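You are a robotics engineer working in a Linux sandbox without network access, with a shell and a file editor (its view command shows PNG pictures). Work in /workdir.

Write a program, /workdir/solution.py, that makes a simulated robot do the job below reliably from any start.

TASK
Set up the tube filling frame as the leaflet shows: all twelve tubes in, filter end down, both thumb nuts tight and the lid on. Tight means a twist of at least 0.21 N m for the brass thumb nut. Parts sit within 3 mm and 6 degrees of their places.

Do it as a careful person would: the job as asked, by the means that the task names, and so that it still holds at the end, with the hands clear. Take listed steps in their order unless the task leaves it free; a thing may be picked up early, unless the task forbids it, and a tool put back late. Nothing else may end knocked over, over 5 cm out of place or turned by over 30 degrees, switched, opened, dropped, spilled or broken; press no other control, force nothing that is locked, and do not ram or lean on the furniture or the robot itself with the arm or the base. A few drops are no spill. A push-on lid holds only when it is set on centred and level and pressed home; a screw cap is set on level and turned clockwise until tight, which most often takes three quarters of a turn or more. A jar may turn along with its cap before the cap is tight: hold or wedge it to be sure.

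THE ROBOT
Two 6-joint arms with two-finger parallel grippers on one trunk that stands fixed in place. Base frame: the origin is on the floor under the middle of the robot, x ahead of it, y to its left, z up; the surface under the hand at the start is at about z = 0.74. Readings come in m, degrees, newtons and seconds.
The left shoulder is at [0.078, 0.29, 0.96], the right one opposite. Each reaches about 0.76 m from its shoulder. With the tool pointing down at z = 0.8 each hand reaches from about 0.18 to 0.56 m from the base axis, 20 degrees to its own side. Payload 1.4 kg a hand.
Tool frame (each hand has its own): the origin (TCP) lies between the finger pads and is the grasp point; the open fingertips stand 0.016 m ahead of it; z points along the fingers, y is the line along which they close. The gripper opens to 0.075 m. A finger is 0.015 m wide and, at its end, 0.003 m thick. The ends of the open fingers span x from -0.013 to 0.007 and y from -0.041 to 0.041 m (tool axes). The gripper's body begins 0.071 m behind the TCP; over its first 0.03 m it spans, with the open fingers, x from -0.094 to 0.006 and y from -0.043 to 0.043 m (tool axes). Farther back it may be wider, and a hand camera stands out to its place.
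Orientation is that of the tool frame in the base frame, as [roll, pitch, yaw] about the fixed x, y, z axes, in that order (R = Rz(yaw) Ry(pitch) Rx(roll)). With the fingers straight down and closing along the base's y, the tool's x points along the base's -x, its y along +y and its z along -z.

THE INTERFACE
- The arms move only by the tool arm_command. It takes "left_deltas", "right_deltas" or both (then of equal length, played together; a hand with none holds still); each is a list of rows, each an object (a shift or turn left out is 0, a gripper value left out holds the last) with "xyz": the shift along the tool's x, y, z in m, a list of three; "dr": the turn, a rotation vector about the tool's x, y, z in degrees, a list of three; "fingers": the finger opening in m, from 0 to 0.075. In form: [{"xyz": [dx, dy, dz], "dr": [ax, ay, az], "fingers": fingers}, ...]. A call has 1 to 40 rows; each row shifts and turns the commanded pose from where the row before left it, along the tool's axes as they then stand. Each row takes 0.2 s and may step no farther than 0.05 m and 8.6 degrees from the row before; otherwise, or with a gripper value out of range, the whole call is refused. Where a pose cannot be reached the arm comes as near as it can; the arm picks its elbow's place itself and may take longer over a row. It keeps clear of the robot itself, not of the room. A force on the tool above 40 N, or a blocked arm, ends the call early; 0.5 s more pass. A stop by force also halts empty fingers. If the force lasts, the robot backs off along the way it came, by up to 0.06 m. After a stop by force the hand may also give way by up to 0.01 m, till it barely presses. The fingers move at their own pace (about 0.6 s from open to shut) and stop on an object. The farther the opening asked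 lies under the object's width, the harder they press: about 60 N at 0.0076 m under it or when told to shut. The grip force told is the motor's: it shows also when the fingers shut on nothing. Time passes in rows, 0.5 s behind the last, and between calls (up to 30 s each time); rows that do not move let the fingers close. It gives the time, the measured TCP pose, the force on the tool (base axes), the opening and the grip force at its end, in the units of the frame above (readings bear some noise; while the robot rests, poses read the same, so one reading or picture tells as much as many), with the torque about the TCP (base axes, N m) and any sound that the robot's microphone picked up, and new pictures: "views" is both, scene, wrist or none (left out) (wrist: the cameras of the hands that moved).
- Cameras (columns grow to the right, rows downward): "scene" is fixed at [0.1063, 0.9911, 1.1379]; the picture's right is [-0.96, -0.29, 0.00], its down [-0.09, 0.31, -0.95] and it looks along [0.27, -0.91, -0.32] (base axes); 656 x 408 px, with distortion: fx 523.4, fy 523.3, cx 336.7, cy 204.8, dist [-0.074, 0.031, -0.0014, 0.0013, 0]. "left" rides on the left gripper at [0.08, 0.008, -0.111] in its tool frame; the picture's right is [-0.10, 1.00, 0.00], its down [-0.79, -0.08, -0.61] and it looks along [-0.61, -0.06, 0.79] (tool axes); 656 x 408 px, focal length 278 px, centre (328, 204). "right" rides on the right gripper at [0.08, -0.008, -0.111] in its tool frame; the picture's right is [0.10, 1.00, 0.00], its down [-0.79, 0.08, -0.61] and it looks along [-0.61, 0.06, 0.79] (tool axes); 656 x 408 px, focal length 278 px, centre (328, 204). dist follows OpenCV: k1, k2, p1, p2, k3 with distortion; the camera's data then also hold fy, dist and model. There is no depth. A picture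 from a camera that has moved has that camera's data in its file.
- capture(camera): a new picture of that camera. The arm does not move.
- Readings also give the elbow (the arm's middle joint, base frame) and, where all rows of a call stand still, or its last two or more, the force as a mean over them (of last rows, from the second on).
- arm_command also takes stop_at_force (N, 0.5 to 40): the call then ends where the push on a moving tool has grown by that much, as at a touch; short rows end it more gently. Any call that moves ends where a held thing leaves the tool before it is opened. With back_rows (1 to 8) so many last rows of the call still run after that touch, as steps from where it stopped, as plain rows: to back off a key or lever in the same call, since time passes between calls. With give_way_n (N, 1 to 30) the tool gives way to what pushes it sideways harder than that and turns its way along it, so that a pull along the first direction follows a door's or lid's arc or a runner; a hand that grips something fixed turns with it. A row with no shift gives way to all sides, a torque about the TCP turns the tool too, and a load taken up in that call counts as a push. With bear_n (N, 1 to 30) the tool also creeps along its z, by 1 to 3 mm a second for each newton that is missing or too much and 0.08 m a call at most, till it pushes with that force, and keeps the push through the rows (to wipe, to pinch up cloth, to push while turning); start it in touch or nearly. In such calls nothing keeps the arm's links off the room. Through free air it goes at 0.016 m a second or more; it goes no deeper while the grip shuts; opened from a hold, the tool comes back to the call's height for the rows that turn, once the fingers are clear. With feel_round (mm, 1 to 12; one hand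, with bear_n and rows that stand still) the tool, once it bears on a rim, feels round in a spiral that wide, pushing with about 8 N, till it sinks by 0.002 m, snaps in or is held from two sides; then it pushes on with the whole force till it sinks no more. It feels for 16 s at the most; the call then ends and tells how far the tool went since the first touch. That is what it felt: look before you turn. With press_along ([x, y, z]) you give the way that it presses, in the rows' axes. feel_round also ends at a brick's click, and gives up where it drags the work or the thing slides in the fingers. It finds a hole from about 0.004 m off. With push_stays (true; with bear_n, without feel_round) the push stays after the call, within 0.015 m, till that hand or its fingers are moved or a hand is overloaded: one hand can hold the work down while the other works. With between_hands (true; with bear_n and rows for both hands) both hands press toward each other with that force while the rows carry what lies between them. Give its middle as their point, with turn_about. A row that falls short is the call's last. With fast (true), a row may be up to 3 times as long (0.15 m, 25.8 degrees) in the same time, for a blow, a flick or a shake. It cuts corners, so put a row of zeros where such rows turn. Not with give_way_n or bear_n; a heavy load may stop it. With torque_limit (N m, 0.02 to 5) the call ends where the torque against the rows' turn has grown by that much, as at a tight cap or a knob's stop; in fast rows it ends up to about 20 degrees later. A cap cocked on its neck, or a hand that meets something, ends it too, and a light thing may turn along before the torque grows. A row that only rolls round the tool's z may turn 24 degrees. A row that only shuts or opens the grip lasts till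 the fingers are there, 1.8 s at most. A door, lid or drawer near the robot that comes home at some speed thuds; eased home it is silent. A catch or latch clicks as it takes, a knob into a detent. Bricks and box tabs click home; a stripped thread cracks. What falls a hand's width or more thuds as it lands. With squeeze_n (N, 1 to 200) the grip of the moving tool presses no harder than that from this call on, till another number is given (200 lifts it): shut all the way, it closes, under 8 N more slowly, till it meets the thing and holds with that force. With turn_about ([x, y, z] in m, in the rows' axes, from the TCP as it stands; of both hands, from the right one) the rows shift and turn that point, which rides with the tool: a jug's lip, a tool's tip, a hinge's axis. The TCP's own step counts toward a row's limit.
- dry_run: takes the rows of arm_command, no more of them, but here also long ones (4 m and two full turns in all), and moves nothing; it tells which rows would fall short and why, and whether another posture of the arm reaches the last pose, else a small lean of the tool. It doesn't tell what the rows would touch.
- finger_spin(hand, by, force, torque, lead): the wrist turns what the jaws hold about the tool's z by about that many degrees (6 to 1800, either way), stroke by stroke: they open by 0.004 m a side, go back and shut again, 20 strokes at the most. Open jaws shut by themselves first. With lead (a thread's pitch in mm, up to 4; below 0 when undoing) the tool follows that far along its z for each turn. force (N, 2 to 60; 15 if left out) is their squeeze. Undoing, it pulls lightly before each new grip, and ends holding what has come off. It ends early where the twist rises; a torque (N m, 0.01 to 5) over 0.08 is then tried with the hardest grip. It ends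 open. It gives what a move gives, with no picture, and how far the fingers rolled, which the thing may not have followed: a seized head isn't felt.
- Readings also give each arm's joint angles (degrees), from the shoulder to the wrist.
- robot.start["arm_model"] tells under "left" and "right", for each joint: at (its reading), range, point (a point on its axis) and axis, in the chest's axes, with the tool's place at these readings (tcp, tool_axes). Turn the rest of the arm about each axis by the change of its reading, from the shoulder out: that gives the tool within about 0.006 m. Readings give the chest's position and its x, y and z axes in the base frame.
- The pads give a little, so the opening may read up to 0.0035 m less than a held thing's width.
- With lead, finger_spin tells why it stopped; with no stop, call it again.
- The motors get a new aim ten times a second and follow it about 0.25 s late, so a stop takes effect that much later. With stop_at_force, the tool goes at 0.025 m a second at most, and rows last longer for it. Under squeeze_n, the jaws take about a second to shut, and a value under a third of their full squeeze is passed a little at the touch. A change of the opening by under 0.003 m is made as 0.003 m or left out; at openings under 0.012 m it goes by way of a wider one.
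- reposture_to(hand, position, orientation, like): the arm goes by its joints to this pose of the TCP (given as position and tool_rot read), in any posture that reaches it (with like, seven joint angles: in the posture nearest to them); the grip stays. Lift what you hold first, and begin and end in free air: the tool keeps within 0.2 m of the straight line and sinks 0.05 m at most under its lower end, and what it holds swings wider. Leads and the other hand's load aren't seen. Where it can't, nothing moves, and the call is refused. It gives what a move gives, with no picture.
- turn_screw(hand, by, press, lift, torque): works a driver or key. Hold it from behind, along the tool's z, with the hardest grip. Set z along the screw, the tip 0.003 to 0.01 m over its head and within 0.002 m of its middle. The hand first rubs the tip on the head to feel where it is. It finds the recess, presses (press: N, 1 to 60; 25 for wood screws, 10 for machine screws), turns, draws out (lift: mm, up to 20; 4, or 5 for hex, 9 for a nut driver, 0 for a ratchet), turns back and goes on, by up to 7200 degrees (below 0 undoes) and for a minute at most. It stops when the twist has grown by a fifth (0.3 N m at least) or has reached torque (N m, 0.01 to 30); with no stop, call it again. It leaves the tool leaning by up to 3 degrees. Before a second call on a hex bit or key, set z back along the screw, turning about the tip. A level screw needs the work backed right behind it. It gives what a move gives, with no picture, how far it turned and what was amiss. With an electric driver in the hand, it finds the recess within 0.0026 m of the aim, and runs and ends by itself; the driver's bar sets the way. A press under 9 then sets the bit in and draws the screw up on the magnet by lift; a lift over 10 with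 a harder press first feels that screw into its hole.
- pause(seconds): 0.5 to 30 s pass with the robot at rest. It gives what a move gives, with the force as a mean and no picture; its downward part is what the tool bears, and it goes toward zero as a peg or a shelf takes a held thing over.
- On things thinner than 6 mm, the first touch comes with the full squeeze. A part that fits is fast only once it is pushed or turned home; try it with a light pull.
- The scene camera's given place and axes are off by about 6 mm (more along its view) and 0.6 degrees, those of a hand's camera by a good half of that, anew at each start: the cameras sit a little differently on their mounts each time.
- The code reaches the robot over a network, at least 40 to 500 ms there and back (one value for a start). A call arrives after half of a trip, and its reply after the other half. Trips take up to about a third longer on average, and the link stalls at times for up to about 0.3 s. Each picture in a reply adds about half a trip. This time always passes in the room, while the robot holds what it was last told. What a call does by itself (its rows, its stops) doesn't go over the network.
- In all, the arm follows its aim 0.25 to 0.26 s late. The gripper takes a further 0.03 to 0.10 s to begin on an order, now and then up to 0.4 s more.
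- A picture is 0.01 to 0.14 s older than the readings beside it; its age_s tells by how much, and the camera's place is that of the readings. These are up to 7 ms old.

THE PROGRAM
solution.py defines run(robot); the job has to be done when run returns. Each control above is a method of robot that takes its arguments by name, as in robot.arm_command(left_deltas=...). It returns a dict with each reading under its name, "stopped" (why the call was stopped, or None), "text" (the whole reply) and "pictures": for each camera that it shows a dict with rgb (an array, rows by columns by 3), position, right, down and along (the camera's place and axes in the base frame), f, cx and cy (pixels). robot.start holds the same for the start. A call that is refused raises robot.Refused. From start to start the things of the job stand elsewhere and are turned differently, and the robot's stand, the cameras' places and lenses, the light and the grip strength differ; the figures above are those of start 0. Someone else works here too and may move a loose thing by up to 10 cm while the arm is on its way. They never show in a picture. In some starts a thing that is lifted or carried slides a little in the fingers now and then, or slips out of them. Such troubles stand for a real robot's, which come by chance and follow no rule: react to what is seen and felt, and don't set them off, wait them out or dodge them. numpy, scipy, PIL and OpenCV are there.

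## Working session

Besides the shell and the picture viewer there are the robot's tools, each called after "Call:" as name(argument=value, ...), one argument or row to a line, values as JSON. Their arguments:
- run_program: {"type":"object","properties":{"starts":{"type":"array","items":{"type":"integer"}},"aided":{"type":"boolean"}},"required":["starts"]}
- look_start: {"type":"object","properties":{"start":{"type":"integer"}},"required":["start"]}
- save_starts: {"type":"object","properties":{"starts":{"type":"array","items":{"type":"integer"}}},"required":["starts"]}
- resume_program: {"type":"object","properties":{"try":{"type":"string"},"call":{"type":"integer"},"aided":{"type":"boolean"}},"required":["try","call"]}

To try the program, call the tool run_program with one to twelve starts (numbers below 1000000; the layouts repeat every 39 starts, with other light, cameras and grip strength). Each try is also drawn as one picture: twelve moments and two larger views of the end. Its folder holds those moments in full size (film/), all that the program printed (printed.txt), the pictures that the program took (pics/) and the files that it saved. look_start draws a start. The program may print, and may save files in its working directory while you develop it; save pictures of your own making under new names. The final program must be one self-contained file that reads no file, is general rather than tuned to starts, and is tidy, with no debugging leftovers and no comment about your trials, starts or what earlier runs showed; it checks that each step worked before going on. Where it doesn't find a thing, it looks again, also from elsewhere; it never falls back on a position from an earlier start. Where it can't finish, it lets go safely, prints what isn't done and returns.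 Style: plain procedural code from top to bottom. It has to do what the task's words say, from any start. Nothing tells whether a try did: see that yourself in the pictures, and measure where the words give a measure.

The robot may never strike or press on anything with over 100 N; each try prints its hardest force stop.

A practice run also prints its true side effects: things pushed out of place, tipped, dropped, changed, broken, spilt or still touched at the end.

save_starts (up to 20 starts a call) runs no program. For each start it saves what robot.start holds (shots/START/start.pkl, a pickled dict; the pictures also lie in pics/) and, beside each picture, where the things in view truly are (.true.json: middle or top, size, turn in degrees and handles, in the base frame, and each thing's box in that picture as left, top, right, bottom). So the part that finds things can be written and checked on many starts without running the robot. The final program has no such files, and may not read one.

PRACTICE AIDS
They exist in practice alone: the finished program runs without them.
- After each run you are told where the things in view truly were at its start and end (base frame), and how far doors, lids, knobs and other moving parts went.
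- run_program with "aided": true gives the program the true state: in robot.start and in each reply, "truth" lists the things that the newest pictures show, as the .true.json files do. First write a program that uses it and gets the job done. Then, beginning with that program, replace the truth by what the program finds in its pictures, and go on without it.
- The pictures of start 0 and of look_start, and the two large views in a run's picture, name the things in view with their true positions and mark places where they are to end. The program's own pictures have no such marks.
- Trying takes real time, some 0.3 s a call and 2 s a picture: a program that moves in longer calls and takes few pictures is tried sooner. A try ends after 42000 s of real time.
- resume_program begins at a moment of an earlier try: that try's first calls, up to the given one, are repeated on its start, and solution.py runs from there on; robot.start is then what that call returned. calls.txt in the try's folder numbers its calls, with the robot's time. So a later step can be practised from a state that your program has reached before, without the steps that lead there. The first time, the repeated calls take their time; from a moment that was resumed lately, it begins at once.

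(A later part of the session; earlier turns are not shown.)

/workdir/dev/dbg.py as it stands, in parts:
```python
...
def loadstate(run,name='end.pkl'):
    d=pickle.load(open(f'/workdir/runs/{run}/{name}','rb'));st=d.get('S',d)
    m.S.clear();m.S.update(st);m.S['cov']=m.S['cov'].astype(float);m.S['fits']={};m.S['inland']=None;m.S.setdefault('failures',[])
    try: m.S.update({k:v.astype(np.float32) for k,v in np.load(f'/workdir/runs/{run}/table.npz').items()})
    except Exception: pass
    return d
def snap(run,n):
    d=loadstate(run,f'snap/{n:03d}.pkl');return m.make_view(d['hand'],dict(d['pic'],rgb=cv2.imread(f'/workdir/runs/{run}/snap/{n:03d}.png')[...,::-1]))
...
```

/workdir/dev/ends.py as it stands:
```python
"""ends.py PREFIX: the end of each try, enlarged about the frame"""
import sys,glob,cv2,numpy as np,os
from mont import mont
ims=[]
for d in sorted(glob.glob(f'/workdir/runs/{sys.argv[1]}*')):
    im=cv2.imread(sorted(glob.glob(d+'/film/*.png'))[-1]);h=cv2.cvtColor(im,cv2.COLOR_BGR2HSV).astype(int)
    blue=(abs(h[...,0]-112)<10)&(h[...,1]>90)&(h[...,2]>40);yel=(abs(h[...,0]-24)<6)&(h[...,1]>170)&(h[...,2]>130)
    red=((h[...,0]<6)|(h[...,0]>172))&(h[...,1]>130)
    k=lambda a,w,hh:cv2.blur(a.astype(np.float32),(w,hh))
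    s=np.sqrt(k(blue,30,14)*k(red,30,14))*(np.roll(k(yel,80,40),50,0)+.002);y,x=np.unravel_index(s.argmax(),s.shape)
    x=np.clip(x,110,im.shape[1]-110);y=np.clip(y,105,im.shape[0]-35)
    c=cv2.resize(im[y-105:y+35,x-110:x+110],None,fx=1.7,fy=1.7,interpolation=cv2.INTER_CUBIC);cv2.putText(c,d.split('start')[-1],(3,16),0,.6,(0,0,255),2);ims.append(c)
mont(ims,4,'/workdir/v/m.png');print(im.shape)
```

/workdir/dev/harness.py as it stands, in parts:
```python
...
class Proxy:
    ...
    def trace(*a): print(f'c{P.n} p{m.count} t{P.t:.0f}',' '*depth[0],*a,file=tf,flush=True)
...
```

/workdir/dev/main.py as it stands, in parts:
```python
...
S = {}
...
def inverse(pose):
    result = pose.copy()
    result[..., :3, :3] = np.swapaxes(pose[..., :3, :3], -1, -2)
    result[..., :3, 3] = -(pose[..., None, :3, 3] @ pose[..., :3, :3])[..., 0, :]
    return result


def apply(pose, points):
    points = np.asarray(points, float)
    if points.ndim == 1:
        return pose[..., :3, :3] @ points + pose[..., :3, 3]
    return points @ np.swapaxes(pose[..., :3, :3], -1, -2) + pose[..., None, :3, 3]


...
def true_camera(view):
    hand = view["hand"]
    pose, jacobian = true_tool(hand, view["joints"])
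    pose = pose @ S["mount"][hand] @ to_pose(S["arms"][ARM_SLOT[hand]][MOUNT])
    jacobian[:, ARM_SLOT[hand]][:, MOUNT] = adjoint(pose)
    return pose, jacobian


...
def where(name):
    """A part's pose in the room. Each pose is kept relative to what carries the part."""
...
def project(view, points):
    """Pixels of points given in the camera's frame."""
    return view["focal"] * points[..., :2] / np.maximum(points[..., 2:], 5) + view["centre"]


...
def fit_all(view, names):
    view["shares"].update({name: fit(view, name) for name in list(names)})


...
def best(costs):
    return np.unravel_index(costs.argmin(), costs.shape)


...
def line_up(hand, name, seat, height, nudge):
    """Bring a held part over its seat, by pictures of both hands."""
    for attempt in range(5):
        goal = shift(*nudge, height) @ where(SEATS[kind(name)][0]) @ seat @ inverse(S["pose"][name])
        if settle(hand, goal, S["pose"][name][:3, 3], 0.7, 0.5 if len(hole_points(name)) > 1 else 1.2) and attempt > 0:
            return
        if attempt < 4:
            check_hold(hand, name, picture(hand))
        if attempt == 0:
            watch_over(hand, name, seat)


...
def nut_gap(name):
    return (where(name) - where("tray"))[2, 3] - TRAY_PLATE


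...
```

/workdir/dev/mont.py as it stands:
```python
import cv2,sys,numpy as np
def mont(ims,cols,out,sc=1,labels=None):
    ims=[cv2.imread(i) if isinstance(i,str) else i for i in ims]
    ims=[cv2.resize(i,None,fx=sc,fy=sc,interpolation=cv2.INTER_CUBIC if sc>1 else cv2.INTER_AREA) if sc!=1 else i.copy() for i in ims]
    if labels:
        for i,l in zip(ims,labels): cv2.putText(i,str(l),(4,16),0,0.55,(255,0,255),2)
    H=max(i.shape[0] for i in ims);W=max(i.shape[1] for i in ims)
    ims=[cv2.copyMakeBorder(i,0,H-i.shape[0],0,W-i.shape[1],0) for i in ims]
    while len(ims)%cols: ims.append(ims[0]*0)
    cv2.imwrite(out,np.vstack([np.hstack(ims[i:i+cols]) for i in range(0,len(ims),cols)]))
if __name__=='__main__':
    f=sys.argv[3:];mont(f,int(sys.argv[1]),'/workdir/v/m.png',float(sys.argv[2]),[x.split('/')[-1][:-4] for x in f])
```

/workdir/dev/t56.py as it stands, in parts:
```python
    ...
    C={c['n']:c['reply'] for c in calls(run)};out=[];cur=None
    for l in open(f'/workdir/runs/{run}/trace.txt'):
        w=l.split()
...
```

Call:
run_program(
  starts=[327,328,329,330,331,333,334,335,336,339,340,353],
)

```text
start 327: the program ran to its end; ended at 1779 s after 717 calls; force stops 0; side effects: none; picture: runs/048_start327/film.png
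truly, at the start (base frame, m): filling frame base middle [0.425, 0.064, 0.816], turned 19.0 degrees; red rubber pad middle [0.689, 0.279, 0.744], turned 73.0 degrees; white tube block middle [0.437, 0.376, 0.755], turned 92.0 degrees; cork-tipped tube middle [0.331, 0.356, 0.796], turned -81.0 degrees; cork-tipped tube middle [0.336, 0.324, 0.796], turned -81.0 degrees; cork-tipped tube middle [0.341, 0.292, 0.796], turned -81.0 degrees; cork-tipped tube middle [0.346, 0.261, 0.796], turned -81.0 degrees; cork-tipped tube middle [0.351, 0.229, 0.796], turned -81.0 degrees; cork-tipped tube middle [0.356, 0.198, 0.796], turned -81.0 degrees; cork-tipped tube middle [0.295, 0.35, 0.796], turned -81.0 degrees; cork-tipped tube middle [0.3, 0.318, 0.796], turned -81.0 degrees; cork-tipped tube middle [0.305, 0.287, 0.796], turned -81.0 degrees; cork-tipped tube middle [0.311, 0.255, 0.796], turned -81.0 degrees; cork-tipped tube middle [0.316, 0.223, 0.796], turned -81.0 degrees; cork-tipped tube middle [0.321, 0.192, 0.796], turned -81.0 degrees; black sleeve middle [0.519, -0.098, 0.775], turned 65.0 degrees
truly, at the end (base frame, m): filling frame base middle [0.384, 0.069, 0.816], turned 14.0 degrees; red rubber pad middle [0.384, 0.069, 0.76], turned -167.0 degrees; white tube block middle [0.384, 0.069, 0.779], turned 14.0 degrees; cork-tipped tube middle [0.373, 0.052, 0.814], turned -106.0 degrees; cork-tipped tube middle [0.394, 0.086, 0.814], turned -152.0 degrees; cork-tipped tube middle [0.366, 0.079, 0.814], turned -151.0 degrees; cork-tipped tube middle [0.319, 0.039, 0.814], turned -91.0 degrees; cork-tipped tube middle [0.34, 0.073, 0.814], turned -136.0 degrees; cork-tipped tube middle [0.312, 0.066, 0.814], turned -121.0 degrees; cork-tipped tube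 middle [0.455, 0.072, 0.814], turned -126.0 degrees; cork-tipped tube middle [0.448, 0.099, 0.814], turned -169.0 degrees; cork-tipped tube middle [0.428, 0.065, 0.814], turned -107.0 degrees; cork-tipped tube middle [0.4, 0.059, 0.814], turned -93.0 degrees; cork-tipped tube middle [0.421, 0.092, 0.814], turned -82.0 degrees; cork-tipped tube middle [0.346, 0.045, 0.814], turned -18.0 degrees; black sleeve middle [0.275, 0.042, 0.829], turned 108.0 degrees
done to ['lid'] 717 calls 1779 s 69 cpu 0 retries 331 MB

start 328: the program ran to its end; ended at 1599 s after 728 calls; force stops 0; side effects: none; picture: runs/048_start328/film.png
truly, at the start (base frame, m): filling frame base middle [0.515, 0.161, 0.816], turned -12.0 degrees; red rubber pad middle [0.64, 0.477, 0.744], turned -40.0 degrees; white tube block middle [0.468, 0.404, 0.755], turned -93.0 degrees; cork-tipped tube middle [0.368, 0.462, 0.796], turned -101.0 degrees; cork-tipped tube middle [0.362, 0.43, 0.796], turned -101.0 degrees; cork-tipped tube middle [0.356, 0.399, 0.796], turned -101.0 degrees; cork-tipped tube middle [0.35, 0.367, 0.796], turned -101.0 degrees; cork-tipped tube middle [0.344, 0.336, 0.796], turned -101.0 degrees; cork-tipped tube middle [0.338, 0.304, 0.796], turned -101.0 degrees; cork-tipped tube middle [0.332, 0.468, 0.796], turned -101.0 degrees; cork-tipped tube middle [0.326, 0.437, 0.796], turned -101.0 degrees; cork-tipped tube middle [0.321, 0.405, 0.796], turned -101.0 degrees; cork-tipped tube middle [0.315, 0.374, 0.796], turned -101.0 degrees; cork-tipped tube middle [0.309, 0.342, 0.796], turned -101.0 degrees; cork-tipped tube middle [0.303, 0.311, 0.796], turned -101.0 degrees; black sleeve middle [0.3, 0.096, 0.775], turned 101.0 degrees
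truly, at the end (base frame, m): filling frame base middle [0.428, 0.17, 0.816], turned -6.0 degrees; red rubber pad middle [0.428, 0.17, 0.76], turned -6.0 degrees; white tube block middle [0.428, 0.17, 0.779], turned 174.0 degrees; cork-tipped tube middle [0.36, 0.191, 0.814], turned -141.0 degrees; cork-tipped tube middle [0.357, 0.163, 0.814], turned -126.0 degrees; cork-tipped tube middle [0.385, 0.161, 0.814], turned -126.0 degrees; cork-tipped tube middle [0.413, 0.158, 0.814], turned -125.0 degrees; cork-tipped tube middle [0.443, 0.183, 0.814], turned -111.0 degrees; cork-tipped tube middle [0.471, 0.18, 0.814], turned -126.0 degrees; cork-tipped tube middle [0.388, 0.189, 0.814], turned 174.0 degrees; cork-tipped tube middle [0.416, 0.185, 0.814], turned -95.0 degrees; cork-tipped tube middle [0.44, 0.155, 0.814], turned -111.0 degrees; cork-tipped tube middle [0.468, 0.152, 0.814], turned -117.0 degrees; cork-tipped tube middle [0.499, 0.177, 0.814], turned -111.0 degrees; cork-tipped tube middle [0.496, 0.149, 0.814], turned -96.0 degrees; black sleeve middle [0.539, 0.158, 0.829], turned 144.0 degrees
done to ['lid'] 728 calls 1599 s 69 cpu 0 retries 367 MB

start 329: the program ran to its end; ended at 1960 s after 805 calls; force stops 0; side effects: none; picture: runs/048_start329/film.png
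truly, at the start (base frame, m): filling frame base middle [0.516, -0.107, 0.816], turned 71.0 degrees; red rubber pad middle [0.669, 0.322, 0.744], turned -73.0 degrees; white tube block middle [0.543, 0.267, 0.755], turned -90.0 degrees; cork-tipped tube middle [0.422, 0.339, 0.796], turned -72.0 degrees; cork-tipped tube middle [0.431, 0.309, 0.796], turned -72.0 degrees; cork-tipped tube middle [0.441, 0.278, 0.796], turned -72.0 degrees; cork-tipped tube middle [0.451, 0.248, 0.796], turned -72.0 degrees; cork-tipped tube middle [0.46, 0.217, 0.796], turned -72.0 degrees; cork-tipped tube middle [0.47, 0.187, 0.796], turned -72.0 degrees; cork-tipped tube middle [0.387, 0.328, 0.796], turned -72.0 degrees; cork-tipped tube middle [0.397, 0.298, 0.796], turned -72.0 degrees; cork-tipped tube middle [0.407, 0.267, 0.796], turned -72.0 degrees; cork-tipped tube middle [0.416, 0.237, 0.796], turned -72.0 degrees; cork-tipped tube middle [0.426, 0.206, 0.796], turned -72.0 degrees; cork-tipped tube middle [0.436, 0.176, 0.796], turned -72.0 degrees; black sleeve middle [0.559, 0.099, 0.775], turned 119.0 degrees
truly, at the end (base frame, m): filling frame base middle [0.427, -0.071, 0.816], turned 108.0 degrees; red rubber pad middle [0.428, -0.072, 0.76], turned -72.0 degrees; white tube block middle [0.427, -0.071, 0.779], turned 108.0 degrees; cork-tipped tube middle [0.445, -0.08, 0.814], turned -133.0 degrees; cork-tipped tube middle [0.418, -0.089, 0.814], turned -133.0 degrees; cork-tipped tube middle [0.41, -0.062, 0.814], turned -132.0 degrees; cork-tipped tube middle [0.401, -0.035, 0.814], turned -117.0 degrees; cork-tipped tube middle [0.419, 0.0, 0.814], turned -132.0 degrees; cork-tipped tube middle [0.392, -0.009, 0.814], turned -132.0 degrees; cork-tipped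 tube middle [0.462, -0.133, 0.814], turned -117.0 degrees; cork-tipped tube middle [0.435, -0.142, 0.814], turned -117.0 degrees; cork-tipped tube middle [0.427, -0.115, 0.814], turned -146.0 degrees; cork-tipped tube middle [0.436, -0.054, 0.814], turned -132.0 degrees; cork-tipped tube middle [0.428, -0.027, 0.814], turned -147.0 degrees; black sleeve middle [0.461, -0.178, 0.829], turned 96.0 degrees; black sleeve middle [0.393, 0.035, 0.829], turned -61.0 degrees
done to ['lid'] 805 calls 1960 s 82 cpu 0 retries 365 MB

start 330: the program ran to its end; ended at 1858 s after 730 calls; force stops 0; side effects: none; picture: runs/048_start330/film.png
truly, at the start (base frame, m): filling frame base middle [0.566, 0.11, 0.816], turned -112.0 degrees; red rubber pad middle [0.557, 0.423, 0.744], turned 111.0 degrees; white tube block middle [0.434, 0.453, 0.755], turned -87.0 degrees; cork-tipped tube middle [0.318, 0.392, 0.796], turned -76.0 degrees; cork-tipped tube middle [0.326, 0.361, 0.796], turned -76.0 degrees; cork-tipped tube middle [0.333, 0.33, 0.796], turned -76.0 degrees; cork-tipped tube middle [0.341, 0.299, 0.796], turned -76.0 degrees; cork-tipped tube middle [0.349, 0.268, 0.796], turned -76.0 degrees; cork-tipped tube middle [0.357, 0.237, 0.796], turned -76.0 degrees; cork-tipped tube middle [0.283, 0.383, 0.796], turned -76.0 degrees; cork-tipped tube middle [0.291, 0.352, 0.796], turned -76.0 degrees; cork-tipped tube middle [0.299, 0.321, 0.796], turned -76.0 degrees; cork-tipped tube middle [0.307, 0.29, 0.796], turned -76.0 degrees; cork-tipped tube middle [0.315, 0.259, 0.796], turned -76.0 degrees; cork-tipped tube middle [0.323, 0.228, 0.796], turned -76.0 degrees; black sleeve middle [0.26, -0.081, 0.775], turned -121.0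 degrees
truly, at the end (base frame, m): filling frame base middle [0.378, 0.123, 0.816], turned -156.0 degrees; red rubber pad middle [0.378, 0.123, 0.76], turned 24.0 degrees; white tube block middle [0.378, 0.123, 0.779], turned -156.0 degrees; cork-tipped tube middle [0.345, 0.094, 0.814], turned -111.0 degrees; cork-tipped tube middle [0.385, 0.142, 0.814], turned -141.0 degrees; cork-tipped tube middle [0.36, 0.13, 0.814], turned -141.0 degrees; cork-tipped tube middle [0.32, 0.082, 0.814], turned -81.0 degrees; cork-tipped tube middle [0.334, 0.119, 0.814], turned -141.0 degrees; cork-tipped tube middle [0.308, 0.107, 0.814], turned -96.0 degrees; cork-tipped tube middle [0.422, 0.128, 0.814], turned -97.0 degrees; cork-tipped tube middle [0.436, 0.165, 0.814], turned -141.0 degrees; cork-tipped tube middle [0.396, 0.116, 0.814], turned -82.0 degrees; cork-tipped tube middle [0.411, 0.153, 0.814], turned -156.0 degrees; cork-tipped tube middle [0.371, 0.105, 0.814], turned -81.0 degrees; black sleeve middle [0.48, 0.169, 0.829], turned -56.0 degrees; black sleeve middle [0.276, 0.078, 0.829], turned 23.0 degrees
done to ['lid'] 730 calls 1857 s 79 cpu 1 retries 297 MB

start 331: the program ran to its end; ended at 1682 s after 812 calls; force stops 0; side effects: none; picture: runs/048_start331/film.png
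truly, at the start (base frame, m): filling frame base middle [0.495, 0.028, 0.816], turned 47.0 degrees; red rubber pad middle [0.634, 0.331, 0.744], turned -103.0 degrees; white tube block middle [0.503, 0.334, 0.755], turned -98.0 degrees; cork-tipped tube middle [0.417, 0.357, 0.796], turned -91.0 degrees; cork-tipped tube middle [0.416, 0.325, 0.796], turned -91.0 degrees; cork-tipped tube middle [0.416, 0.293, 0.796], turned -91.0 degrees; cork-tipped tube middle [0.415, 0.261, 0.796], turned -91.0 degrees; cork-tipped tube middle [0.415, 0.229, 0.796], turned -91.0 degrees; cork-tipped tube middle [0.415, 0.197, 0.796], turned -91.0 degrees; cork-tipped tube middle [0.381, 0.358, 0.796], turned -91.0 degrees; cork-tipped tube middle [0.38, 0.326, 0.796], turned -91.0 degrees; cork-tipped tube middle [0.38, 0.294, 0.796], turned -91.0 degrees; cork-tipped tube middle [0.379, 0.262, 0.796], turned -91.0 degrees; cork-tipped tube middle [0.379, 0.23, 0.796], turned -91.0 degrees; cork-tipped tube middle [0.379, 0.198, 0.796], turned -91.0 degrees; black sleeve middle [0.614, -0.172, 0.775], turned 111.0 degrees
truly, at the end (base frame, m): filling frame base middle [0.423, 0.013, 0.816], turned 35.0 degrees; red rubber pad middle [0.423, 0.013, 0.76], turned -145.0 degrees; white tube block middle [0.423, 0.012, 0.779], turned 35.0 degrees; cork-tipped tube middle [0.404, 0.016, 0.814], turned -158.0 degrees; cork-tipped tube middle [0.374, -0.039, 0.814], turned -145.0 degrees; cork-tipped tube middle [0.45, 0.048, 0.814], turned -133.0 degrees; cork-tipped tube middle [0.427, 0.032, 0.814], turned -131.0 degrees; cork-tipped tube middle [0.381, 0.0, 0.814], turned -145.0 degrees; cork-tipped tube middle [0.358, -0.016, 0.814], turned -145.0 degrees; cork-tipped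 tube middle [0.473, 0.064, 0.814], turned -147.0 degrees; cork-tipped tube middle [0.466, 0.025, 0.814], turned -70.0 degrees; cork-tipped tube middle [0.489, 0.041, 0.814], turned -116.0 degrees; cork-tipped tube middle [0.443, 0.009, 0.814], turned -145.0 degrees; cork-tipped tube middle [0.42, -0.007, 0.814], turned -130.0 degrees; cork-tipped tube middle [0.397, -0.023, 0.814], turned -116.0 degrees; black sleeve middle [0.331, -0.052, 0.829], turned 138.0 degrees
done to ['lid'] 812 calls 1682 s 73 cpu 0 retries 348 MB

start 333: the program ran to its end; ended at 1565 s after 675 calls; force stops 0; side effects: none; picture: runs/048_start333/film.png
truly, at the start (base frame, m): filling frame base middle [0.511, 0.142, 0.816], turned 157.0 degrees; red rubber pad middle [0.615, 0.406, 0.744], turned -85.0 degrees; white tube block middle [0.452, 0.441, 0.755], turned -80.0 degrees; cork-tipped tube middle [0.332, 0.419, 0.796], turned -97.0 degrees; cork-tipped tube middle [0.327, 0.388, 0.796], turned -97.0 degrees; cork-tipped tube middle [0.323, 0.356, 0.796], turned -97.0 degrees; cork-tipped tube middle [0.319, 0.324, 0.796], turned -97.0 degrees; cork-tipped tube middle [0.315, 0.292, 0.796], turned -97.0 degrees; cork-tipped tube middle [0.311, 0.261, 0.796], turned -97.0 degrees; cork-tipped tube middle [0.296, 0.424, 0.796], turned -97.0 degrees; cork-tipped tube middle [0.292, 0.392, 0.796], turned -97.0 degrees; cork-tipped tube middle [0.288, 0.36, 0.796], turned -97.0 degrees; cork-tipped tube middle [0.284, 0.329, 0.796], turned -97.0 degrees; cork-tipped tube middle [0.279, 0.297, 0.796], turned -97.0 degrees; cork-tipped tube middle [0.275, 0.265, 0.796], turned -97.0 degrees; black sleeve middle [0.302, -0.04, 0.775], turned 45.0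 degrees
truly, at the end (base frame, m): filling frame base middle [0.388, 0.07, 0.816], turned -172.0 degrees; red rubber pad middle [0.388, 0.069, 0.76], turned 8.0 degrees; white tube block middle [0.387, 0.07, 0.779], turned -172.0 degrees; cork-tipped tube middle [0.316, 0.074, 0.814], turned 158.0 degrees; cork-tipped tube middle [0.344, 0.077, 0.814], turned -157.0 degrees; cork-tipped tube middle [0.32, 0.046, 0.814], turned -105.0 degrees; cork-tipped tube middle [0.347, 0.05, 0.814], turned -86.0 degrees; cork-tipped tube middle [0.375, 0.054, 0.814], turned -97.0 degrees; cork-tipped tube middle [0.399, 0.085, 0.814], turned -97.0 degrees; cork-tipped tube middle [0.372, 0.082, 0.814], turned 128.0 degrees; cork-tipped tube middle [0.403, 0.058, 0.814], turned -97.0 degrees; cork-tipped tube middle [0.427, 0.089, 0.814], turned -82.0 degrees; cork-tipped tube middle [0.431, 0.061, 0.814], turned -97.0 degrees; cork-tipped tube middle [0.455, 0.093, 0.814], turned -157.0 degrees; cork-tipped tube middle [0.458, 0.066, 0.814], turned -52.0 degrees; black sleeve middle [0.498, 0.085, 0.829], turned 64.0 degrees
done to ['lid'] 675 calls 1565 s 71 cpu 0 retries 332 MB

start 334: the program ran to its end; ended at 2522 s after 962 calls; force stops 0; side effects: none; picture: runs/048_start334/film.png
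truly, at the start (base frame, m): filling frame base middle [0.525, 0.098, 0.816], turned 175.0 degrees; red rubber pad middle [0.749, 0.286, 0.744], turned -76.0 degrees; white tube block middle [0.616, 0.332, 0.755], turned -80.0 degrees; cork-tipped tube middle [0.5, 0.356, 0.796], turned -105.0 degrees; cork-tipped tube middle [0.492, 0.325, 0.796], turned -105.0 degrees; cork-tipped tube middle [0.484, 0.294, 0.796], turned -105.0 degrees; cork-tipped tube middle [0.475, 0.263, 0.796], turned -105.0 degrees; cork-tipped tube middle [0.467, 0.232, 0.796], turned -105.0 degrees; cork-tipped tube middle [0.459, 0.201, 0.796], turned -105.0 degrees; cork-tipped tube middle [0.465, 0.365, 0.796], turned -105.0 degrees; cork-tipped tube middle [0.457, 0.334, 0.796], turned -105.0 degrees; cork-tipped tube middle [0.449, 0.303, 0.796], turned -105.0 degrees; cork-tipped tube middle [0.441, 0.272, 0.796], turned -105.0 degrees; cork-tipped tube middle [0.433, 0.241, 0.796], turned -105.0 degrees; cork-tipped tube middle [0.424, 0.21, 0.796], turned -105.0 degrees; black sleeve middle [0.466, -0.06, 0.775], turned -36.0 degrees
truly, at the end (base frame, m): filling frame base middle [0.43, 0.015, 0.816], turned -101.0 degrees; red rubber pad middle [0.43, 0.015, 0.76], turned -101.0 degrees; white tube block middle [0.43, 0.015, 0.779], turned -101.0 degrees; cork-tipped tube middle [0.429, 0.087, 0.814], turned -162.0 degrees; cork-tipped tube middle [0.424, 0.059, 0.814], turned -101.0 degrees; cork-tipped tube middle [0.419, 0.032, 0.814], turned -130.0 degrees; cork-tipped tube middle [0.457, 0.081, 0.814], turned -131.0 degrees; cork-tipped tube middle [0.414, 0.004, 0.814], turned -102.0 degrees; cork-tipped tube middle [0.451, 0.054, 0.814], turned -117.0 degrees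; cork-tipped tube middle [0.408, -0.024, 0.814], turned -116.0 degrees; cork-tipped tube middle [0.441, -0.002, 0.814], turned -130.0 degrees; cork-tipped tube middle [0.403, -0.051, 0.814], turned -115.0 degrees; cork-tipped tube middle [0.436, -0.029, 0.814], turned -130.0 degrees; cork-tipped tube middle [0.43, -0.056, 0.814], turned -131.0 degrees; black sleeve middle [0.452, 0.125, 0.829], turned -18.0 degrees; black sleeve middle [0.409, -0.095, 0.829], turned -16.0 degrees
done to ['lid'] 962 calls 2521 s 107 cpu 0 retries 349 MB

start 335: the program ran to its end; ended at 1476 s after 670 calls; force stops 0; side effects: none; picture: runs/048_start335/film.png
truly, at the start (base frame, m): filling frame base middle [0.364, -0.036, 0.816], turned 172.0 degrees; red rubber pad middle [0.584, 0.262, 0.744], turned 90.0 degrees; white tube block middle [0.456, 0.254, 0.755], turned -96.0 degrees; cork-tipped tube middle [0.325, 0.27, 0.796], turned -89.0 degrees; cork-tipped tube middle [0.326, 0.238, 0.796], turned -89.0 degrees; cork-tipped tube middle [0.327, 0.206, 0.796], turned -89.0 degrees; cork-tipped tube middle [0.327, 0.174, 0.796], turned -89.0 degrees; cork-tipped tube middle [0.328, 0.142, 0.796], turned -89.0 degrees; cork-tipped tube middle [0.328, 0.11, 0.796], turned -89.0 degrees; cork-tipped tube middle [0.289, 0.27, 0.796], turned -89.0 degrees; cork-tipped tube middle [0.29, 0.238, 0.796], turned -89.0 degrees; cork-tipped tube middle [0.291, 0.206, 0.796], turned -89.0 degrees; cork-tipped tube middle [0.291, 0.174, 0.796], turned -89.0 degrees; cork-tipped tube middle [0.292, 0.142, 0.796], turned -89.0 degrees; cork-tipped tube middle [0.292, 0.11, 0.796], turned -89.0 degrees; black sleeve middle [0.365, -0.305, 0.775], turned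 100.0 degrees
truly, at the end (base frame, m): filling frame base middle [0.364, -0.036, 0.816], turned 172.0 degrees; red rubber pad middle [0.364, -0.036, 0.76], turned 172.0 degrees; white tube block middle [0.364, -0.036, 0.779], turned 172.0 degrees; cork-tipped tube middle [0.376, -0.052, 0.814], turned -113.0 degrees; cork-tipped tube middle [0.379, -0.024, 0.814], turned -83.0 degrees; cork-tipped tube middle [0.351, -0.021, 0.814], turned -116.0 degrees; cork-tipped tube middle [0.32, -0.045, 0.814], turned -113.0 degrees; cork-tipped tube middle [0.324, -0.017, 0.814], turned -98.0 degrees; cork-tipped tube middle [0.296, -0.014, 0.814], turned -83.0 degrees; cork-tipped tube middle [0.431, -0.06, 0.814], turned 142.0 degrees; cork-tipped tube middle [0.435, -0.032, 0.814], turned -173.0 degrees; cork-tipped tube middle [0.404, -0.056, 0.814], turned -113.0 degrees; cork-tipped tube middle [0.407, -0.028, 0.814], turned -98.0 degrees; cork-tipped tube middle [0.348, -0.048, 0.814], turned -173.0 degrees; cork-tipped tube middle [0.292, -0.041, 0.814], turned -67.0 degrees; black sleeve middle [0.475, -0.051, 0.829], turned 137.0 degrees
done to ['lid'] 670 calls 1476 s 66 cpu 0 retries 297 MB

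start 336: the program ran to its end; ended at 1878 s after 834 calls; force stops 0; side effects: none; picture: runs/048_start336/film.png
truly, at the start (base frame, m): filling frame base middle [0.546, 0.114, 0.816], turned -71.0 degrees; red rubber pad middle [0.642, 0.476, 0.744], turned -96.0 degrees; white tube block middle [0.475, 0.494, 0.755], turned 105.0 degrees; cork-tipped tube middle [0.3, 0.39, 0.796], turned -77.0 degrees; cork-tipped tube middle [0.308, 0.359, 0.796], turned -77.0 degrees; cork-tipped tube middle [0.315, 0.328, 0.796], turned -77.0 degrees; cork-tipped tube middle [0.322, 0.297, 0.796], turned -77.0 degrees; cork-tipped tube middle [0.329, 0.266, 0.796], turned -77.0 degrees; cork-tipped tube middle [0.336, 0.234, 0.796], turned -77.0 degrees; cork-tipped tube middle [0.265, 0.382, 0.796], turned -77.0 degrees; cork-tipped tube middle [0.273, 0.351, 0.796], turned -77.0 degrees; cork-tipped tube middle [0.28, 0.32, 0.796], turned -77.0 degrees; cork-tipped tube middle [0.287, 0.289, 0.796], turned -77.0 degrees; cork-tipped tube middle [0.294, 0.257, 0.796], turned -77.0 degrees; cork-tipped tube middle [0.301, 0.226, 0.796], turned -77.0 degrees; black sleeve middle [0.389, 0.007, 0.775], turned 174.0 degrees
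truly, at the end (base frame, m): filling frame base middle [0.413, 0.105, 0.816], turned -125.0 degrees; red rubber pad middle [0.414, 0.105, 0.76], turned -125.0 degrees; white tube block middle [0.414, 0.105, 0.779], turned -125.0 degrees; cork-tipped tube middle [0.41, 0.125, 0.814], turned -111.0 degrees; cork-tipped tube middle [0.443, 0.171, 0.814], turned -111.0 degrees; cork-tipped tube middle [0.426, 0.148, 0.814], turned -111.0 degrees; cork-tipped tube middle [0.394, 0.102, 0.814], turned -138.0 degrees; cork-tipped tube middle [0.362, 0.056, 0.814], turned -110.0 degrees; cork-tipped tube middle [0.378, 0.078, 0.814], turned 175.0 degrees; cork-tipped tube middle [0.434, 0.108, 0.814], turned 145.0 degrees; cork-tipped tube middle [0.466, 0.154, 0.814], turned 160.0 degrees; cork-tipped tube middle [0.449, 0.132, 0.814], turned -126.0 degrees; cork-tipped tube middle [0.417, 0.086, 0.814], turned -126.0 degrees; cork-tipped tube middle [0.385, 0.04, 0.814], turned -125.0 degrees; cork-tipped tube middle [0.401, 0.063, 0.814], turned 145.0 degrees; black sleeve middle [0.349, 0.014, 0.829], turned -173.0 degrees
done to ['lid'] 834 calls 1878 s 86 cpu 2 retries 366 MB

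start 339: the program ran to its end; ended at 2042 s after 795 calls; force stops 0; side effects: none; picture: runs/048_start339/film.png
truly, at the start (base frame, m): filling frame base middle [0.526, 0.074, 0.816], turned -10.0 degrees; red rubber pad middle [0.674, 0.4, 0.744], turned 77.0 degrees; white tube block middle [0.56, 0.398, 0.755], turned -94.0 degrees; cork-tipped tube middle [0.449, 0.431, 0.796], turned -81.0 degrees; cork-tipped tube middle [0.454, 0.4, 0.796], turned -81.0 degrees; cork-tipped tube middle [0.459, 0.368, 0.796], turned -81.0 degrees; cork-tipped tube middle [0.464, 0.336, 0.796], turned -81.0 degrees; cork-tipped tube middle [0.469, 0.305, 0.796], turned -81.0 degrees; cork-tipped tube middle [0.474, 0.273, 0.796], turned -81.0 degrees; cork-tipped tube middle [0.414, 0.426, 0.796], turned -81.0 degrees; cork-tipped tube middle [0.419, 0.394, 0.796], turned -81.0 degrees; cork-tipped tube middle [0.424, 0.363, 0.796], turned -81.0 degrees; cork-tipped tube middle [0.429, 0.331, 0.796], turned -81.0 degrees; cork-tipped tube middle [0.434, 0.299, 0.796], turned -81.0 degrees; cork-tipped tube middle [0.439, 0.268, 0.796], turned -81.0 degrees; black sleeve middle [0.439, 0.189, 0.775], turned -9.0 degrees
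truly, at the end (base frame, m): filling frame base middle [0.449, 0.081, 0.816], turned 41.0 degrees; red rubber pad middle [0.449, 0.081, 0.76], turned 41.0 degrees; white tube block middle [0.449, 0.081, 0.779], turned 41.0 degrees; cork-tipped tube middle [0.408, 0.064, 0.814], turned -154.0 degrees; cork-tipped tube middle [0.45, 0.101, 0.814], turned -123.0 degrees; cork-tipped tube middle [0.426, 0.043, 0.814], turned -124.0 degrees; cork-tipped tube middle [0.405, 0.025, 0.814], turned -155.0 degrees; cork-tipped tube middle [0.429, 0.083, 0.814], turned -124.0 degrees; cork-tipped tube middle [0.386, 0.046, 0.814], turned -109.0 degrees; cork-tipped tube middle [0.447, 0.062, 0.814], turned -123.0 degrees; cork-tipped tube middle [0.469, 0.08, 0.814], turned -64.0 degrees; cork-tipped tube middle [0.511, 0.116, 0.814], turned -108.0 degrees; cork-tipped tube middle [0.49, 0.098, 0.814], turned -64.0 degrees; cork-tipped tube middle [0.493, 0.137, 0.814], turned -139.0 degrees; cork-tipped tube middle [0.471, 0.119, 0.814], turned -140.0 degrees; black sleeve middle [0.364, 0.008, 0.829], turned -6.0 degrees
done to ['lid'] 795 calls 2042 s 85 cpu 1 retries 343 MB

start 340: the program ran to its end; ended at 1747 s after 855 calls; force stops 0; side effects: none; picture: runs/048_start340/film.png
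truly, at the start (base frame, m): filling frame base middle [0.486, -0.056, 0.816], turned -75.0 degrees; red rubber pad middle [0.666, 0.265, 0.744], turned 92.0 degrees; white tube block middle [0.503, 0.279, 0.755], turned -101.0 degrees; cork-tipped tube middle [0.379, 0.295, 0.796], turned -93.0 degrees; cork-tipped tube middle [0.378, 0.263, 0.796], turned -93.0 degrees; cork-tipped tube middle [0.376, 0.231, 0.796], turned -93.0 degrees; cork-tipped tube middle [0.374, 0.199, 0.796], turned -93.0 degrees; cork-tipped tube middle [0.373, 0.167, 0.796], turned -93.0 degrees; cork-tipped tube middle [0.371, 0.135, 0.796], turned -93.0 degrees; cork-tipped tube middle [0.343, 0.297, 0.796], turned -93.0 degrees; cork-tipped tube middle [0.342, 0.265, 0.796], turned -93.0 degrees; cork-tipped tube middle [0.34, 0.233, 0.796], turned -93.0 degrees; cork-tipped tube middle [0.338, 0.201, 0.796], turned -93.0 degrees; cork-tipped tube middle [0.337, 0.169, 0.796], turned -93.0 degrees; cork-tipped tube middle [0.335, 0.137, 0.796], turned -93.0 degrees; black sleeve middle [0.619, -0.032, 0.775], turned -44.0 degrees
truly, at the end (base frame, m): filling frame base middle [0.394, -0.015, 0.816], turned -123.0 degrees; red rubber pad middle [0.394, -0.015, 0.76], turned -123.0 degrees; white tube block middle [0.394, -0.015, 0.779], turned -123.0 degrees; cork-tipped tube middle [0.344, -0.065, 0.814], turned -123.0 degrees; cork-tipped tube middle [0.444, 0.036, 0.814], turned -109.0 degrees; cork-tipped tube middle [0.375, -0.019, 0.814], turned -148.0 degrees; cork-tipped tube middle [0.39, 0.005, 0.814], turned -124.0 degrees; cork-tipped tube middle [0.405, 0.028, 0.814], turned -129.0 degrees; cork-tipped tube middle [0.421, 0.052, 0.814], turned -94.0 degrees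; cork-tipped tube middle [0.367, -0.081, 0.814], turned -142.0 degrees; cork-tipped tube middle [0.383, -0.057, 0.814], turned -139.0 degrees; cork-tipped tube middle [0.398, -0.034, 0.814], turned -139.0 degrees; cork-tipped tube middle [0.414, -0.01, 0.814], turned -125.0 degrees; cork-tipped tube middle [0.429, 0.013, 0.814], turned -123.0 degrees; cork-tipped tube middle [0.359, -0.042, 0.814], turned -126.0 degrees; black sleeve middle [0.455, 0.079, 0.829], turned -7.0 degrees
done to ['lid'] 855 calls 1747 s 85 cpu 0 retries 366 MB

start 353: the program ran to its end; ended at 1901 s after 737 calls; force stops 0; side effects: none; picture: runs/048_start353/film.png
truly, at the start (base frame, m): filling frame base middle [0.384, 0.164, 0.816], turned 88.0 degrees; red rubber pad middle [0.585, 0.437, 0.744], turned -89.0 degrees; white tube block middle [0.504, 0.476, 0.755], turned -90.0 degrees; cork-tipped tube middle [0.387, 0.512, 0.796], turned -113.0 degrees; cork-tipped tube middle [0.374, 0.483, 0.796], turned -113.0 degrees; cork-tipped tube middle [0.362, 0.454, 0.796], turned -113.0 degrees; cork-tipped tube middle [0.349, 0.424, 0.796], turned -113.0 degrees; cork-tipped tube middle [0.336, 0.395, 0.796], turned -113.0 degrees; cork-tipped tube middle [0.324, 0.365, 0.796], turned -113.0 degrees; cork-tipped tube middle [0.354, 0.527, 0.796], turned -113.0 degrees; cork-tipped tube middle [0.341, 0.497, 0.796], turned -113.0 degrees; cork-tipped tube middle [0.328, 0.468, 0.796], turned -113.0 degrees; cork-tipped tube middle [0.316, 0.439, 0.796], turned -113.0 degrees; cork-tipped tube middle [0.303, 0.409, 0.796], turned -113.0 degrees; cork-tipped tube middle [0.291, 0.38, 0.796], turned -113.0 degrees; black sleeve middle [0.433, -0.269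, 0.775], turned -169.0 degrees
truly, at the end (base frame, m): filling frame base middle [0.351, 0.086, 0.816], turned 81.0 degrees; red rubber pad middle [0.351, 0.087, 0.76], turned 81.0 degrees; white tube block middle [0.351, 0.086, 0.779], turned 80.0 degrees; cork-tipped tube middle [0.349, 0.158, 0.814], turned -173.0 degrees; cork-tipped tube middle [0.339, 0.103, 0.814], turned -173.0 degrees; cork-tipped tube middle [0.335, 0.075, 0.814], turned -144.0 degrees; cork-tipped tube middle [0.367, 0.098, 0.814], turned -130.0 degrees; cork-tipped tube middle [0.331, 0.047, 0.814], turned -130.0 degrees; cork-tipped tube middle [0.326, 0.02, 0.814], turned -98.0 degrees; cork-tipped tube middle [0.344, 0.13, 0.814], turned 171.0 degrees; cork-tipped tube middle [0.377, 0.153, 0.814], turned 111.0 degrees; cork-tipped tube middle [0.372, 0.126, 0.814], turned -175.0 degrees; cork-tipped tube middle [0.362, 0.07, 0.814], turned -128.0 degrees; cork-tipped tube middle [0.358, 0.043, 0.814], turned 150.0 degrees; cork-tipped tube middle [0.353, 0.015, 0.814], turned -129.0 degrees; black sleeve middle [0.37, 0.197, 0.829], turned -114.0 degrees
done to ['lid'] 737 calls 1901 s 79 cpu 1 retries 366 MB
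```

```bash
cd /workdir/dev; export PYTHONPATH=.:$PYTHONPATH; for r in ../runs/048_*; do echo $r $(grep -c "see" $r/trace.txt) $(grep "RAISE\|search\|forget" $r/trace.txt | cut -c1-90 | tr '\n' ';'); done; python3 ends.py 048
```

```text
../runs/048_start327 250
../runs/048_start328 245
../runs/048_start329 257
../runs/048_start330 247 c22 p17 t98 RAISE the fingers met 0 mm instead of the nut;
../runs/048_start331 256
../runs/048_start333 233
../runs/048_start334 290
../runs/048_start335 235
../runs/048_start336 289 c91 p29 t248 RAISE stopped in row 5 (left hand): the held thing left the tool; the comm;c91 p29 t248 forget pad;c93 p29 t250 search pad;c808 p295 t1812 RAISE the fingers met 0 mm instead of the lid;
../runs/048_start339 256 c138 p44 t382 RAISE the fingers met 0 mm instead of the block;
../runs/048_start340 279
../runs/048_start353 248 c514 p206 t1177 RAISE the nut doesn't sit in the hand as it should;
(400, 640, 3)
```

View /workdir/v/m.png

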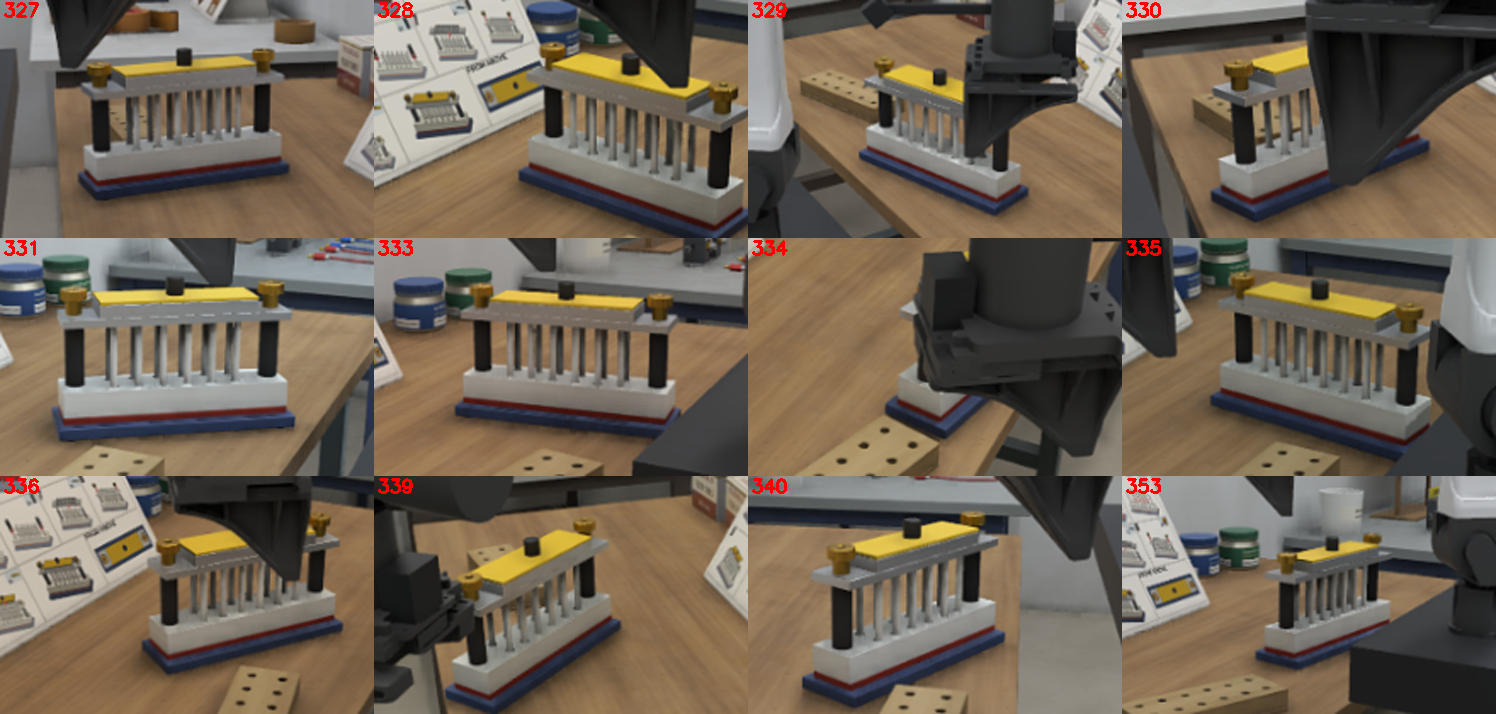

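```bash
cd /workdir/dev; export PYTHONPATH=.:$PYTHONPATH; cat > t86.py <<'EOF'
"""the observer's picture while the tray is threaded, and the last picture, enlarged about the frame"""
import sys,re
from dbg import *
ims=[]
for run in sys.argv[1:]:
    L=open(f'/workdir/runs/{run}/trace.txt').read().split('\n')
    i=max(k for k,l in enumerate(L) if 'watch_over' in l and ' tray ' in l);a=int(L[i+1].split()[1][1:])
    i=max(k for k,l in enumerate(L) if 'watch_over' in l and ' sleeve ' in l);b=int(L[i+1].split()[1][1:])
    c=max(int(l.split()[1][1:]) for l in L if ' see ' in l)
    for n in (b,a,c):
        v=snap(run,n);C=m.true_camera(v)[0];u=m.project(v,m.apply(m.inverse(C)@m.where('base'),np.array([[0,0,80.]])))[0]
        x=int(np.clip(u[0],160,656-160));y=int(np.clip(u[1],110,408-110));im=cv2.resize(v['rgb'].astype(np.uint8)[y-110:y+110,x-160:x+160,::-1],None,fx=1.5,fy=1.5,interpolation=cv2.INTER_CUBIC);cv2.putText(im,f'{run[9:]} p{n}',(3,16),0,.6,(0,0,255),2);ims.append(im)
mont(ims,3,'/workdir/v/m.png')
EOF
python3 t86.py 048_start329 048_start330 048_start334
```

```text
(no output)
```

View /workdir/v/m.png

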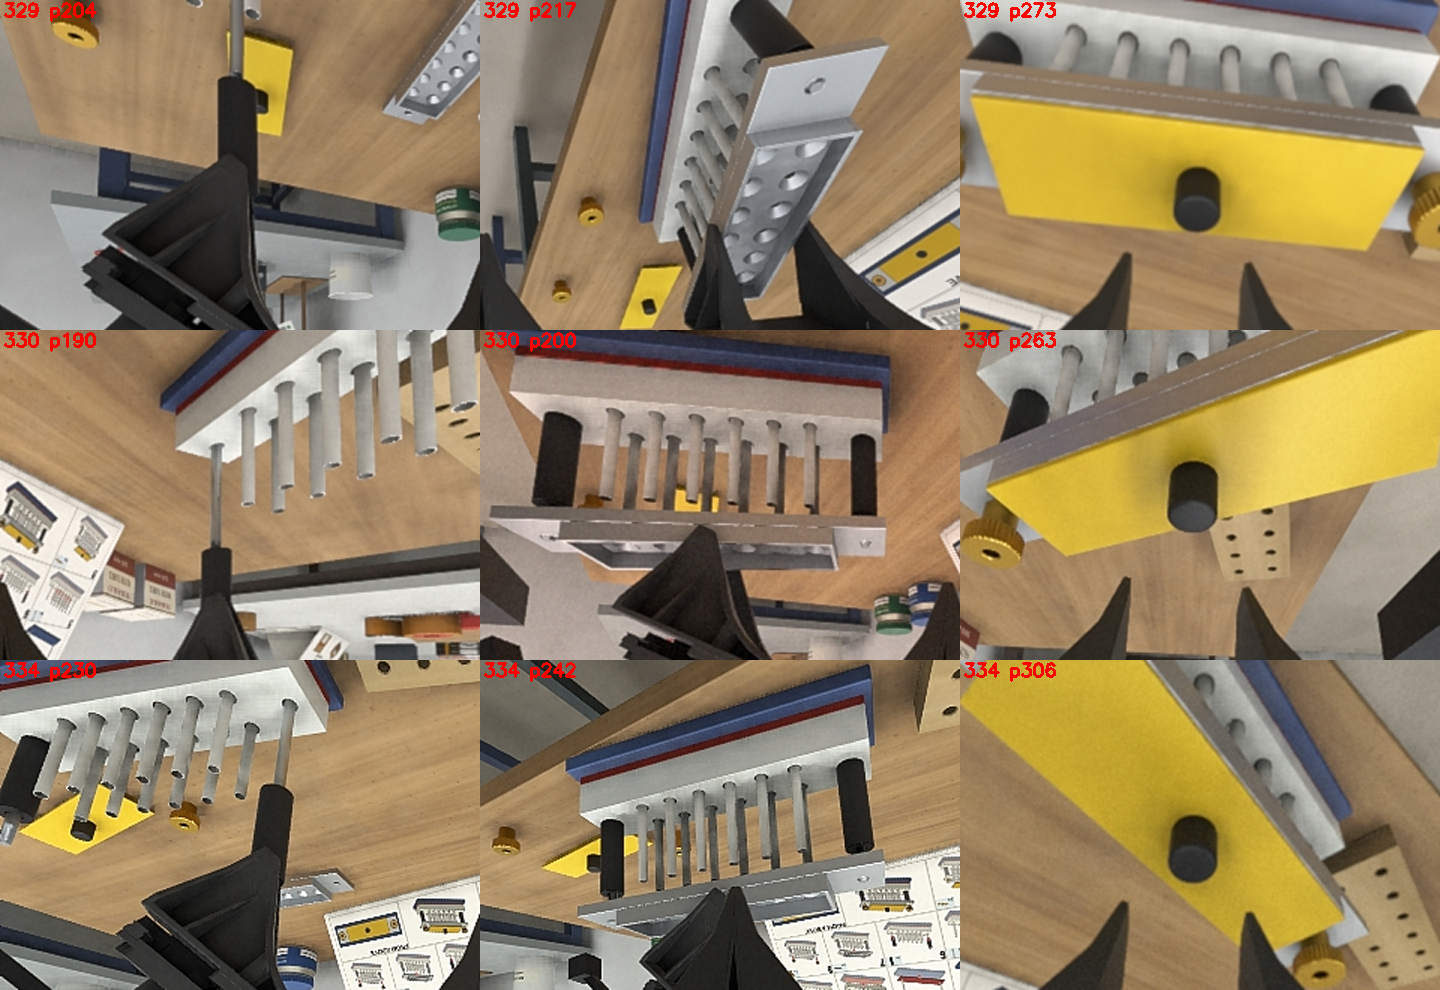

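```bash
cd /workdir/dev; export PYTHONPATH=.:$PYTHONPATH; cat > t87.py <<'EOF'
"""per run: for each tube the best edge share in pictures after the sleeves; nut torques; the end heights"""
import sys,glob,os
from dbg import *
for d in sorted(glob.glob(f'/workdir/runs/{sys.argv[1]}*')):
    run=os.path.basename(d);L=open(d+'/trace.txt').read().split('\n')
    try: a=int([l for l in L if 'persist advance sleeve 2' in l][0].split()[1][1:])
    except IndexError: print(run,'unfinished');continue
    c=max(int(l.split()[1][1:]) for l in L if ' see ' in l);best={t:0 for t in m.TUBES}
    for n in range(a,c+1):
        v=snap(run,n);m.fit_all(v,['base']+m.TUBES)
        for t in m.TUBES: best[t]=max(best[t],v['shares'][t] or 0)
        if min(best.values())>.8: break
    firm=[l.split('(')[1].split("'")[1].split()[-3:] for i,l in enumerate(L) if ' = (' in l and "'" in l and float([x for x in L[i-4:i] if 'grip' in x and '=' in x][-1].split('grip')[1].split()[0])>30]
    loadstate(run);print(run,f'least tube share {min(best.values()):.2f}',firm,[round(m.nut_gap(n),1) for n in m.NUTS],'lid',m.S['pose']['lid'][:3,3],flush=True)
EOF
python3 t87.py 048
```

```text
Traceback (most recent call last):
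  File "/workdir/dev/t87.py", line 13, in <module>
    firm=[l.split('(')[1].split("'")[1].split()[-3:] for i,l in enumerate(L) if ' = (' in l and "'" in l and float([x for x in L[i-4:i] if 'grip' in x and '=' in x][-1].split('grip')[1].split()[0])>30]
          ~~~~~~~~~~~~~~~~~~~~~~~~~~^^^
IndexError: list index out of range
```

```bash
cd /workdir/dev; export PYTHONPATH=.:$PYTHONPATH; grep -n -B8 -A14 "RAISE" ../runs/048_start353/trace.txt | cut -c1-170; python3 t65.py 2>&1 | tail -3; cat t65.py
```

```text
435-c499 p199 t1157     watch_over left nut 1 <112,0,141>
436-c500 p200 t1157       see r 15 bad: t1 t12 t7  held nut 1 ok [331.5 -28.6 158.2]
437-c503 p201 t1160      see l 5 bad: nut1  held nut 1 BAD [327.7 -27.  154.2]
438-c504 p202 t1164      see r 15 bad: t3 t9  held nut 1 ok [328.3 -27.4 154.4]
439-c508 p203 t1168      see l 5 bad: nut1  held nut 1 BAD [328.3 -27.5 155. ]
440-c509 p204 t1171      see r 16 bad:   held nut 1 ok [328.1 -26.6 155.7]
441-c513 p205 t1174      see l 5 bad: nut1  held nut 1 BAD [329.1 -28.  156. ]
442-c514 p206 t1177      see r 18 bad: nut1 t8  held nut 1 BAD [330.3 -29.6 157.2]
443:c514 p206 t1177     RAISE the nut doesn't sit in the hand as it should
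444-c514 p206 t1177   PRINT Trying again: the nut doesn't sit in the hand as i
445-c514 p206 t1177   recover
446-c516 p206 t1181   put_in_frame left nut 1
447-c516 p206 t1181   put_on_table left nut 1 {}
448-c517 p207 t1186     see l 9 bad:   held nut 1 ok [451.4 -25.2  91.4]
449-c520 p207 t1192    let_go left nut 1 None <451,-23,0> #6
450-c522 p208 t1196      see l 9 bad:  
451-c522 p208 t1196   pick right nut 1 (<3,3,32>,<3,3,32>)
452-c524 p209 t1206     see r 7 bad: block t4 t6 
453-c527 p209 t1212    grip right nut 1
454-c528 p209 t1216     = None open 27.4 grip 15.8 F [4.6, 2.4, 1.9] T [-0.04, 0.05, 0.0]
455-c530 p210 t1220     see r 3 bad: block  held nut 1 ok [452.7 -23.1  90.1]
456-c530 p210 t1220   put_in_frame right nut 1
457-c531 p211 t1224     see r 8 bad: pad  held nut 1 ok [330.3 -26.7 173.8]
    run,name,sc,half=sys.argv[1],sys.argv[2],float(sys.argv[3]),int(sys.argv[4]);ims=[]
                     ~~~~~~~~^^^
IndexError: list index out of range
"""overlays cropped about a part: t65.py RUN name scale half n.."""
import sys
from dbg import *
run,name,sc,half=sys.argv[1],sys.argv[2],float(sys.argv[3]),int(sys.argv[4]);ims=[]
for n in map(int,sys.argv[5:]):
    v=snap(run,n);m.picture=lambda h:{};p0=m.where(name)[:3,3];m.observe(v);im=overlay(v,sc)
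    C=m.true_camera(v)[0];c=m.project(v,m.apply(m.inverse(C)@m.where(name),m.part_points(m.kind(name) and name).mean(0)[None]))[0]
    L=m.outline(v,name,m.inverse(C)@m.where(name),m.occluders(C))
    for u in L['pixels']: cv2.circle(im,tuple(np.int32(((u+.5)*sc-.5)*8)),8,(0,0,255),-1,cv2.LINE_AA,3)
    im=cv2.getRectSubPix(im,(int(2*half*sc),int(2*half*sc)),tuple(map(float,c*sc)));cv2.putText(im,f'{n} {v["shares"][name]}'[:9],(4,14),0,.5,(0,255,255),1);ims.append(im)
    print(n,v['hand'],p0,m.where(name)[:3,3],v['shares'][name],m.to_step(m.S['pose'][name])*np.r_[[57.3]*3,1,1,1])
mont(ims,3,'/workdir/v/m.png')
```

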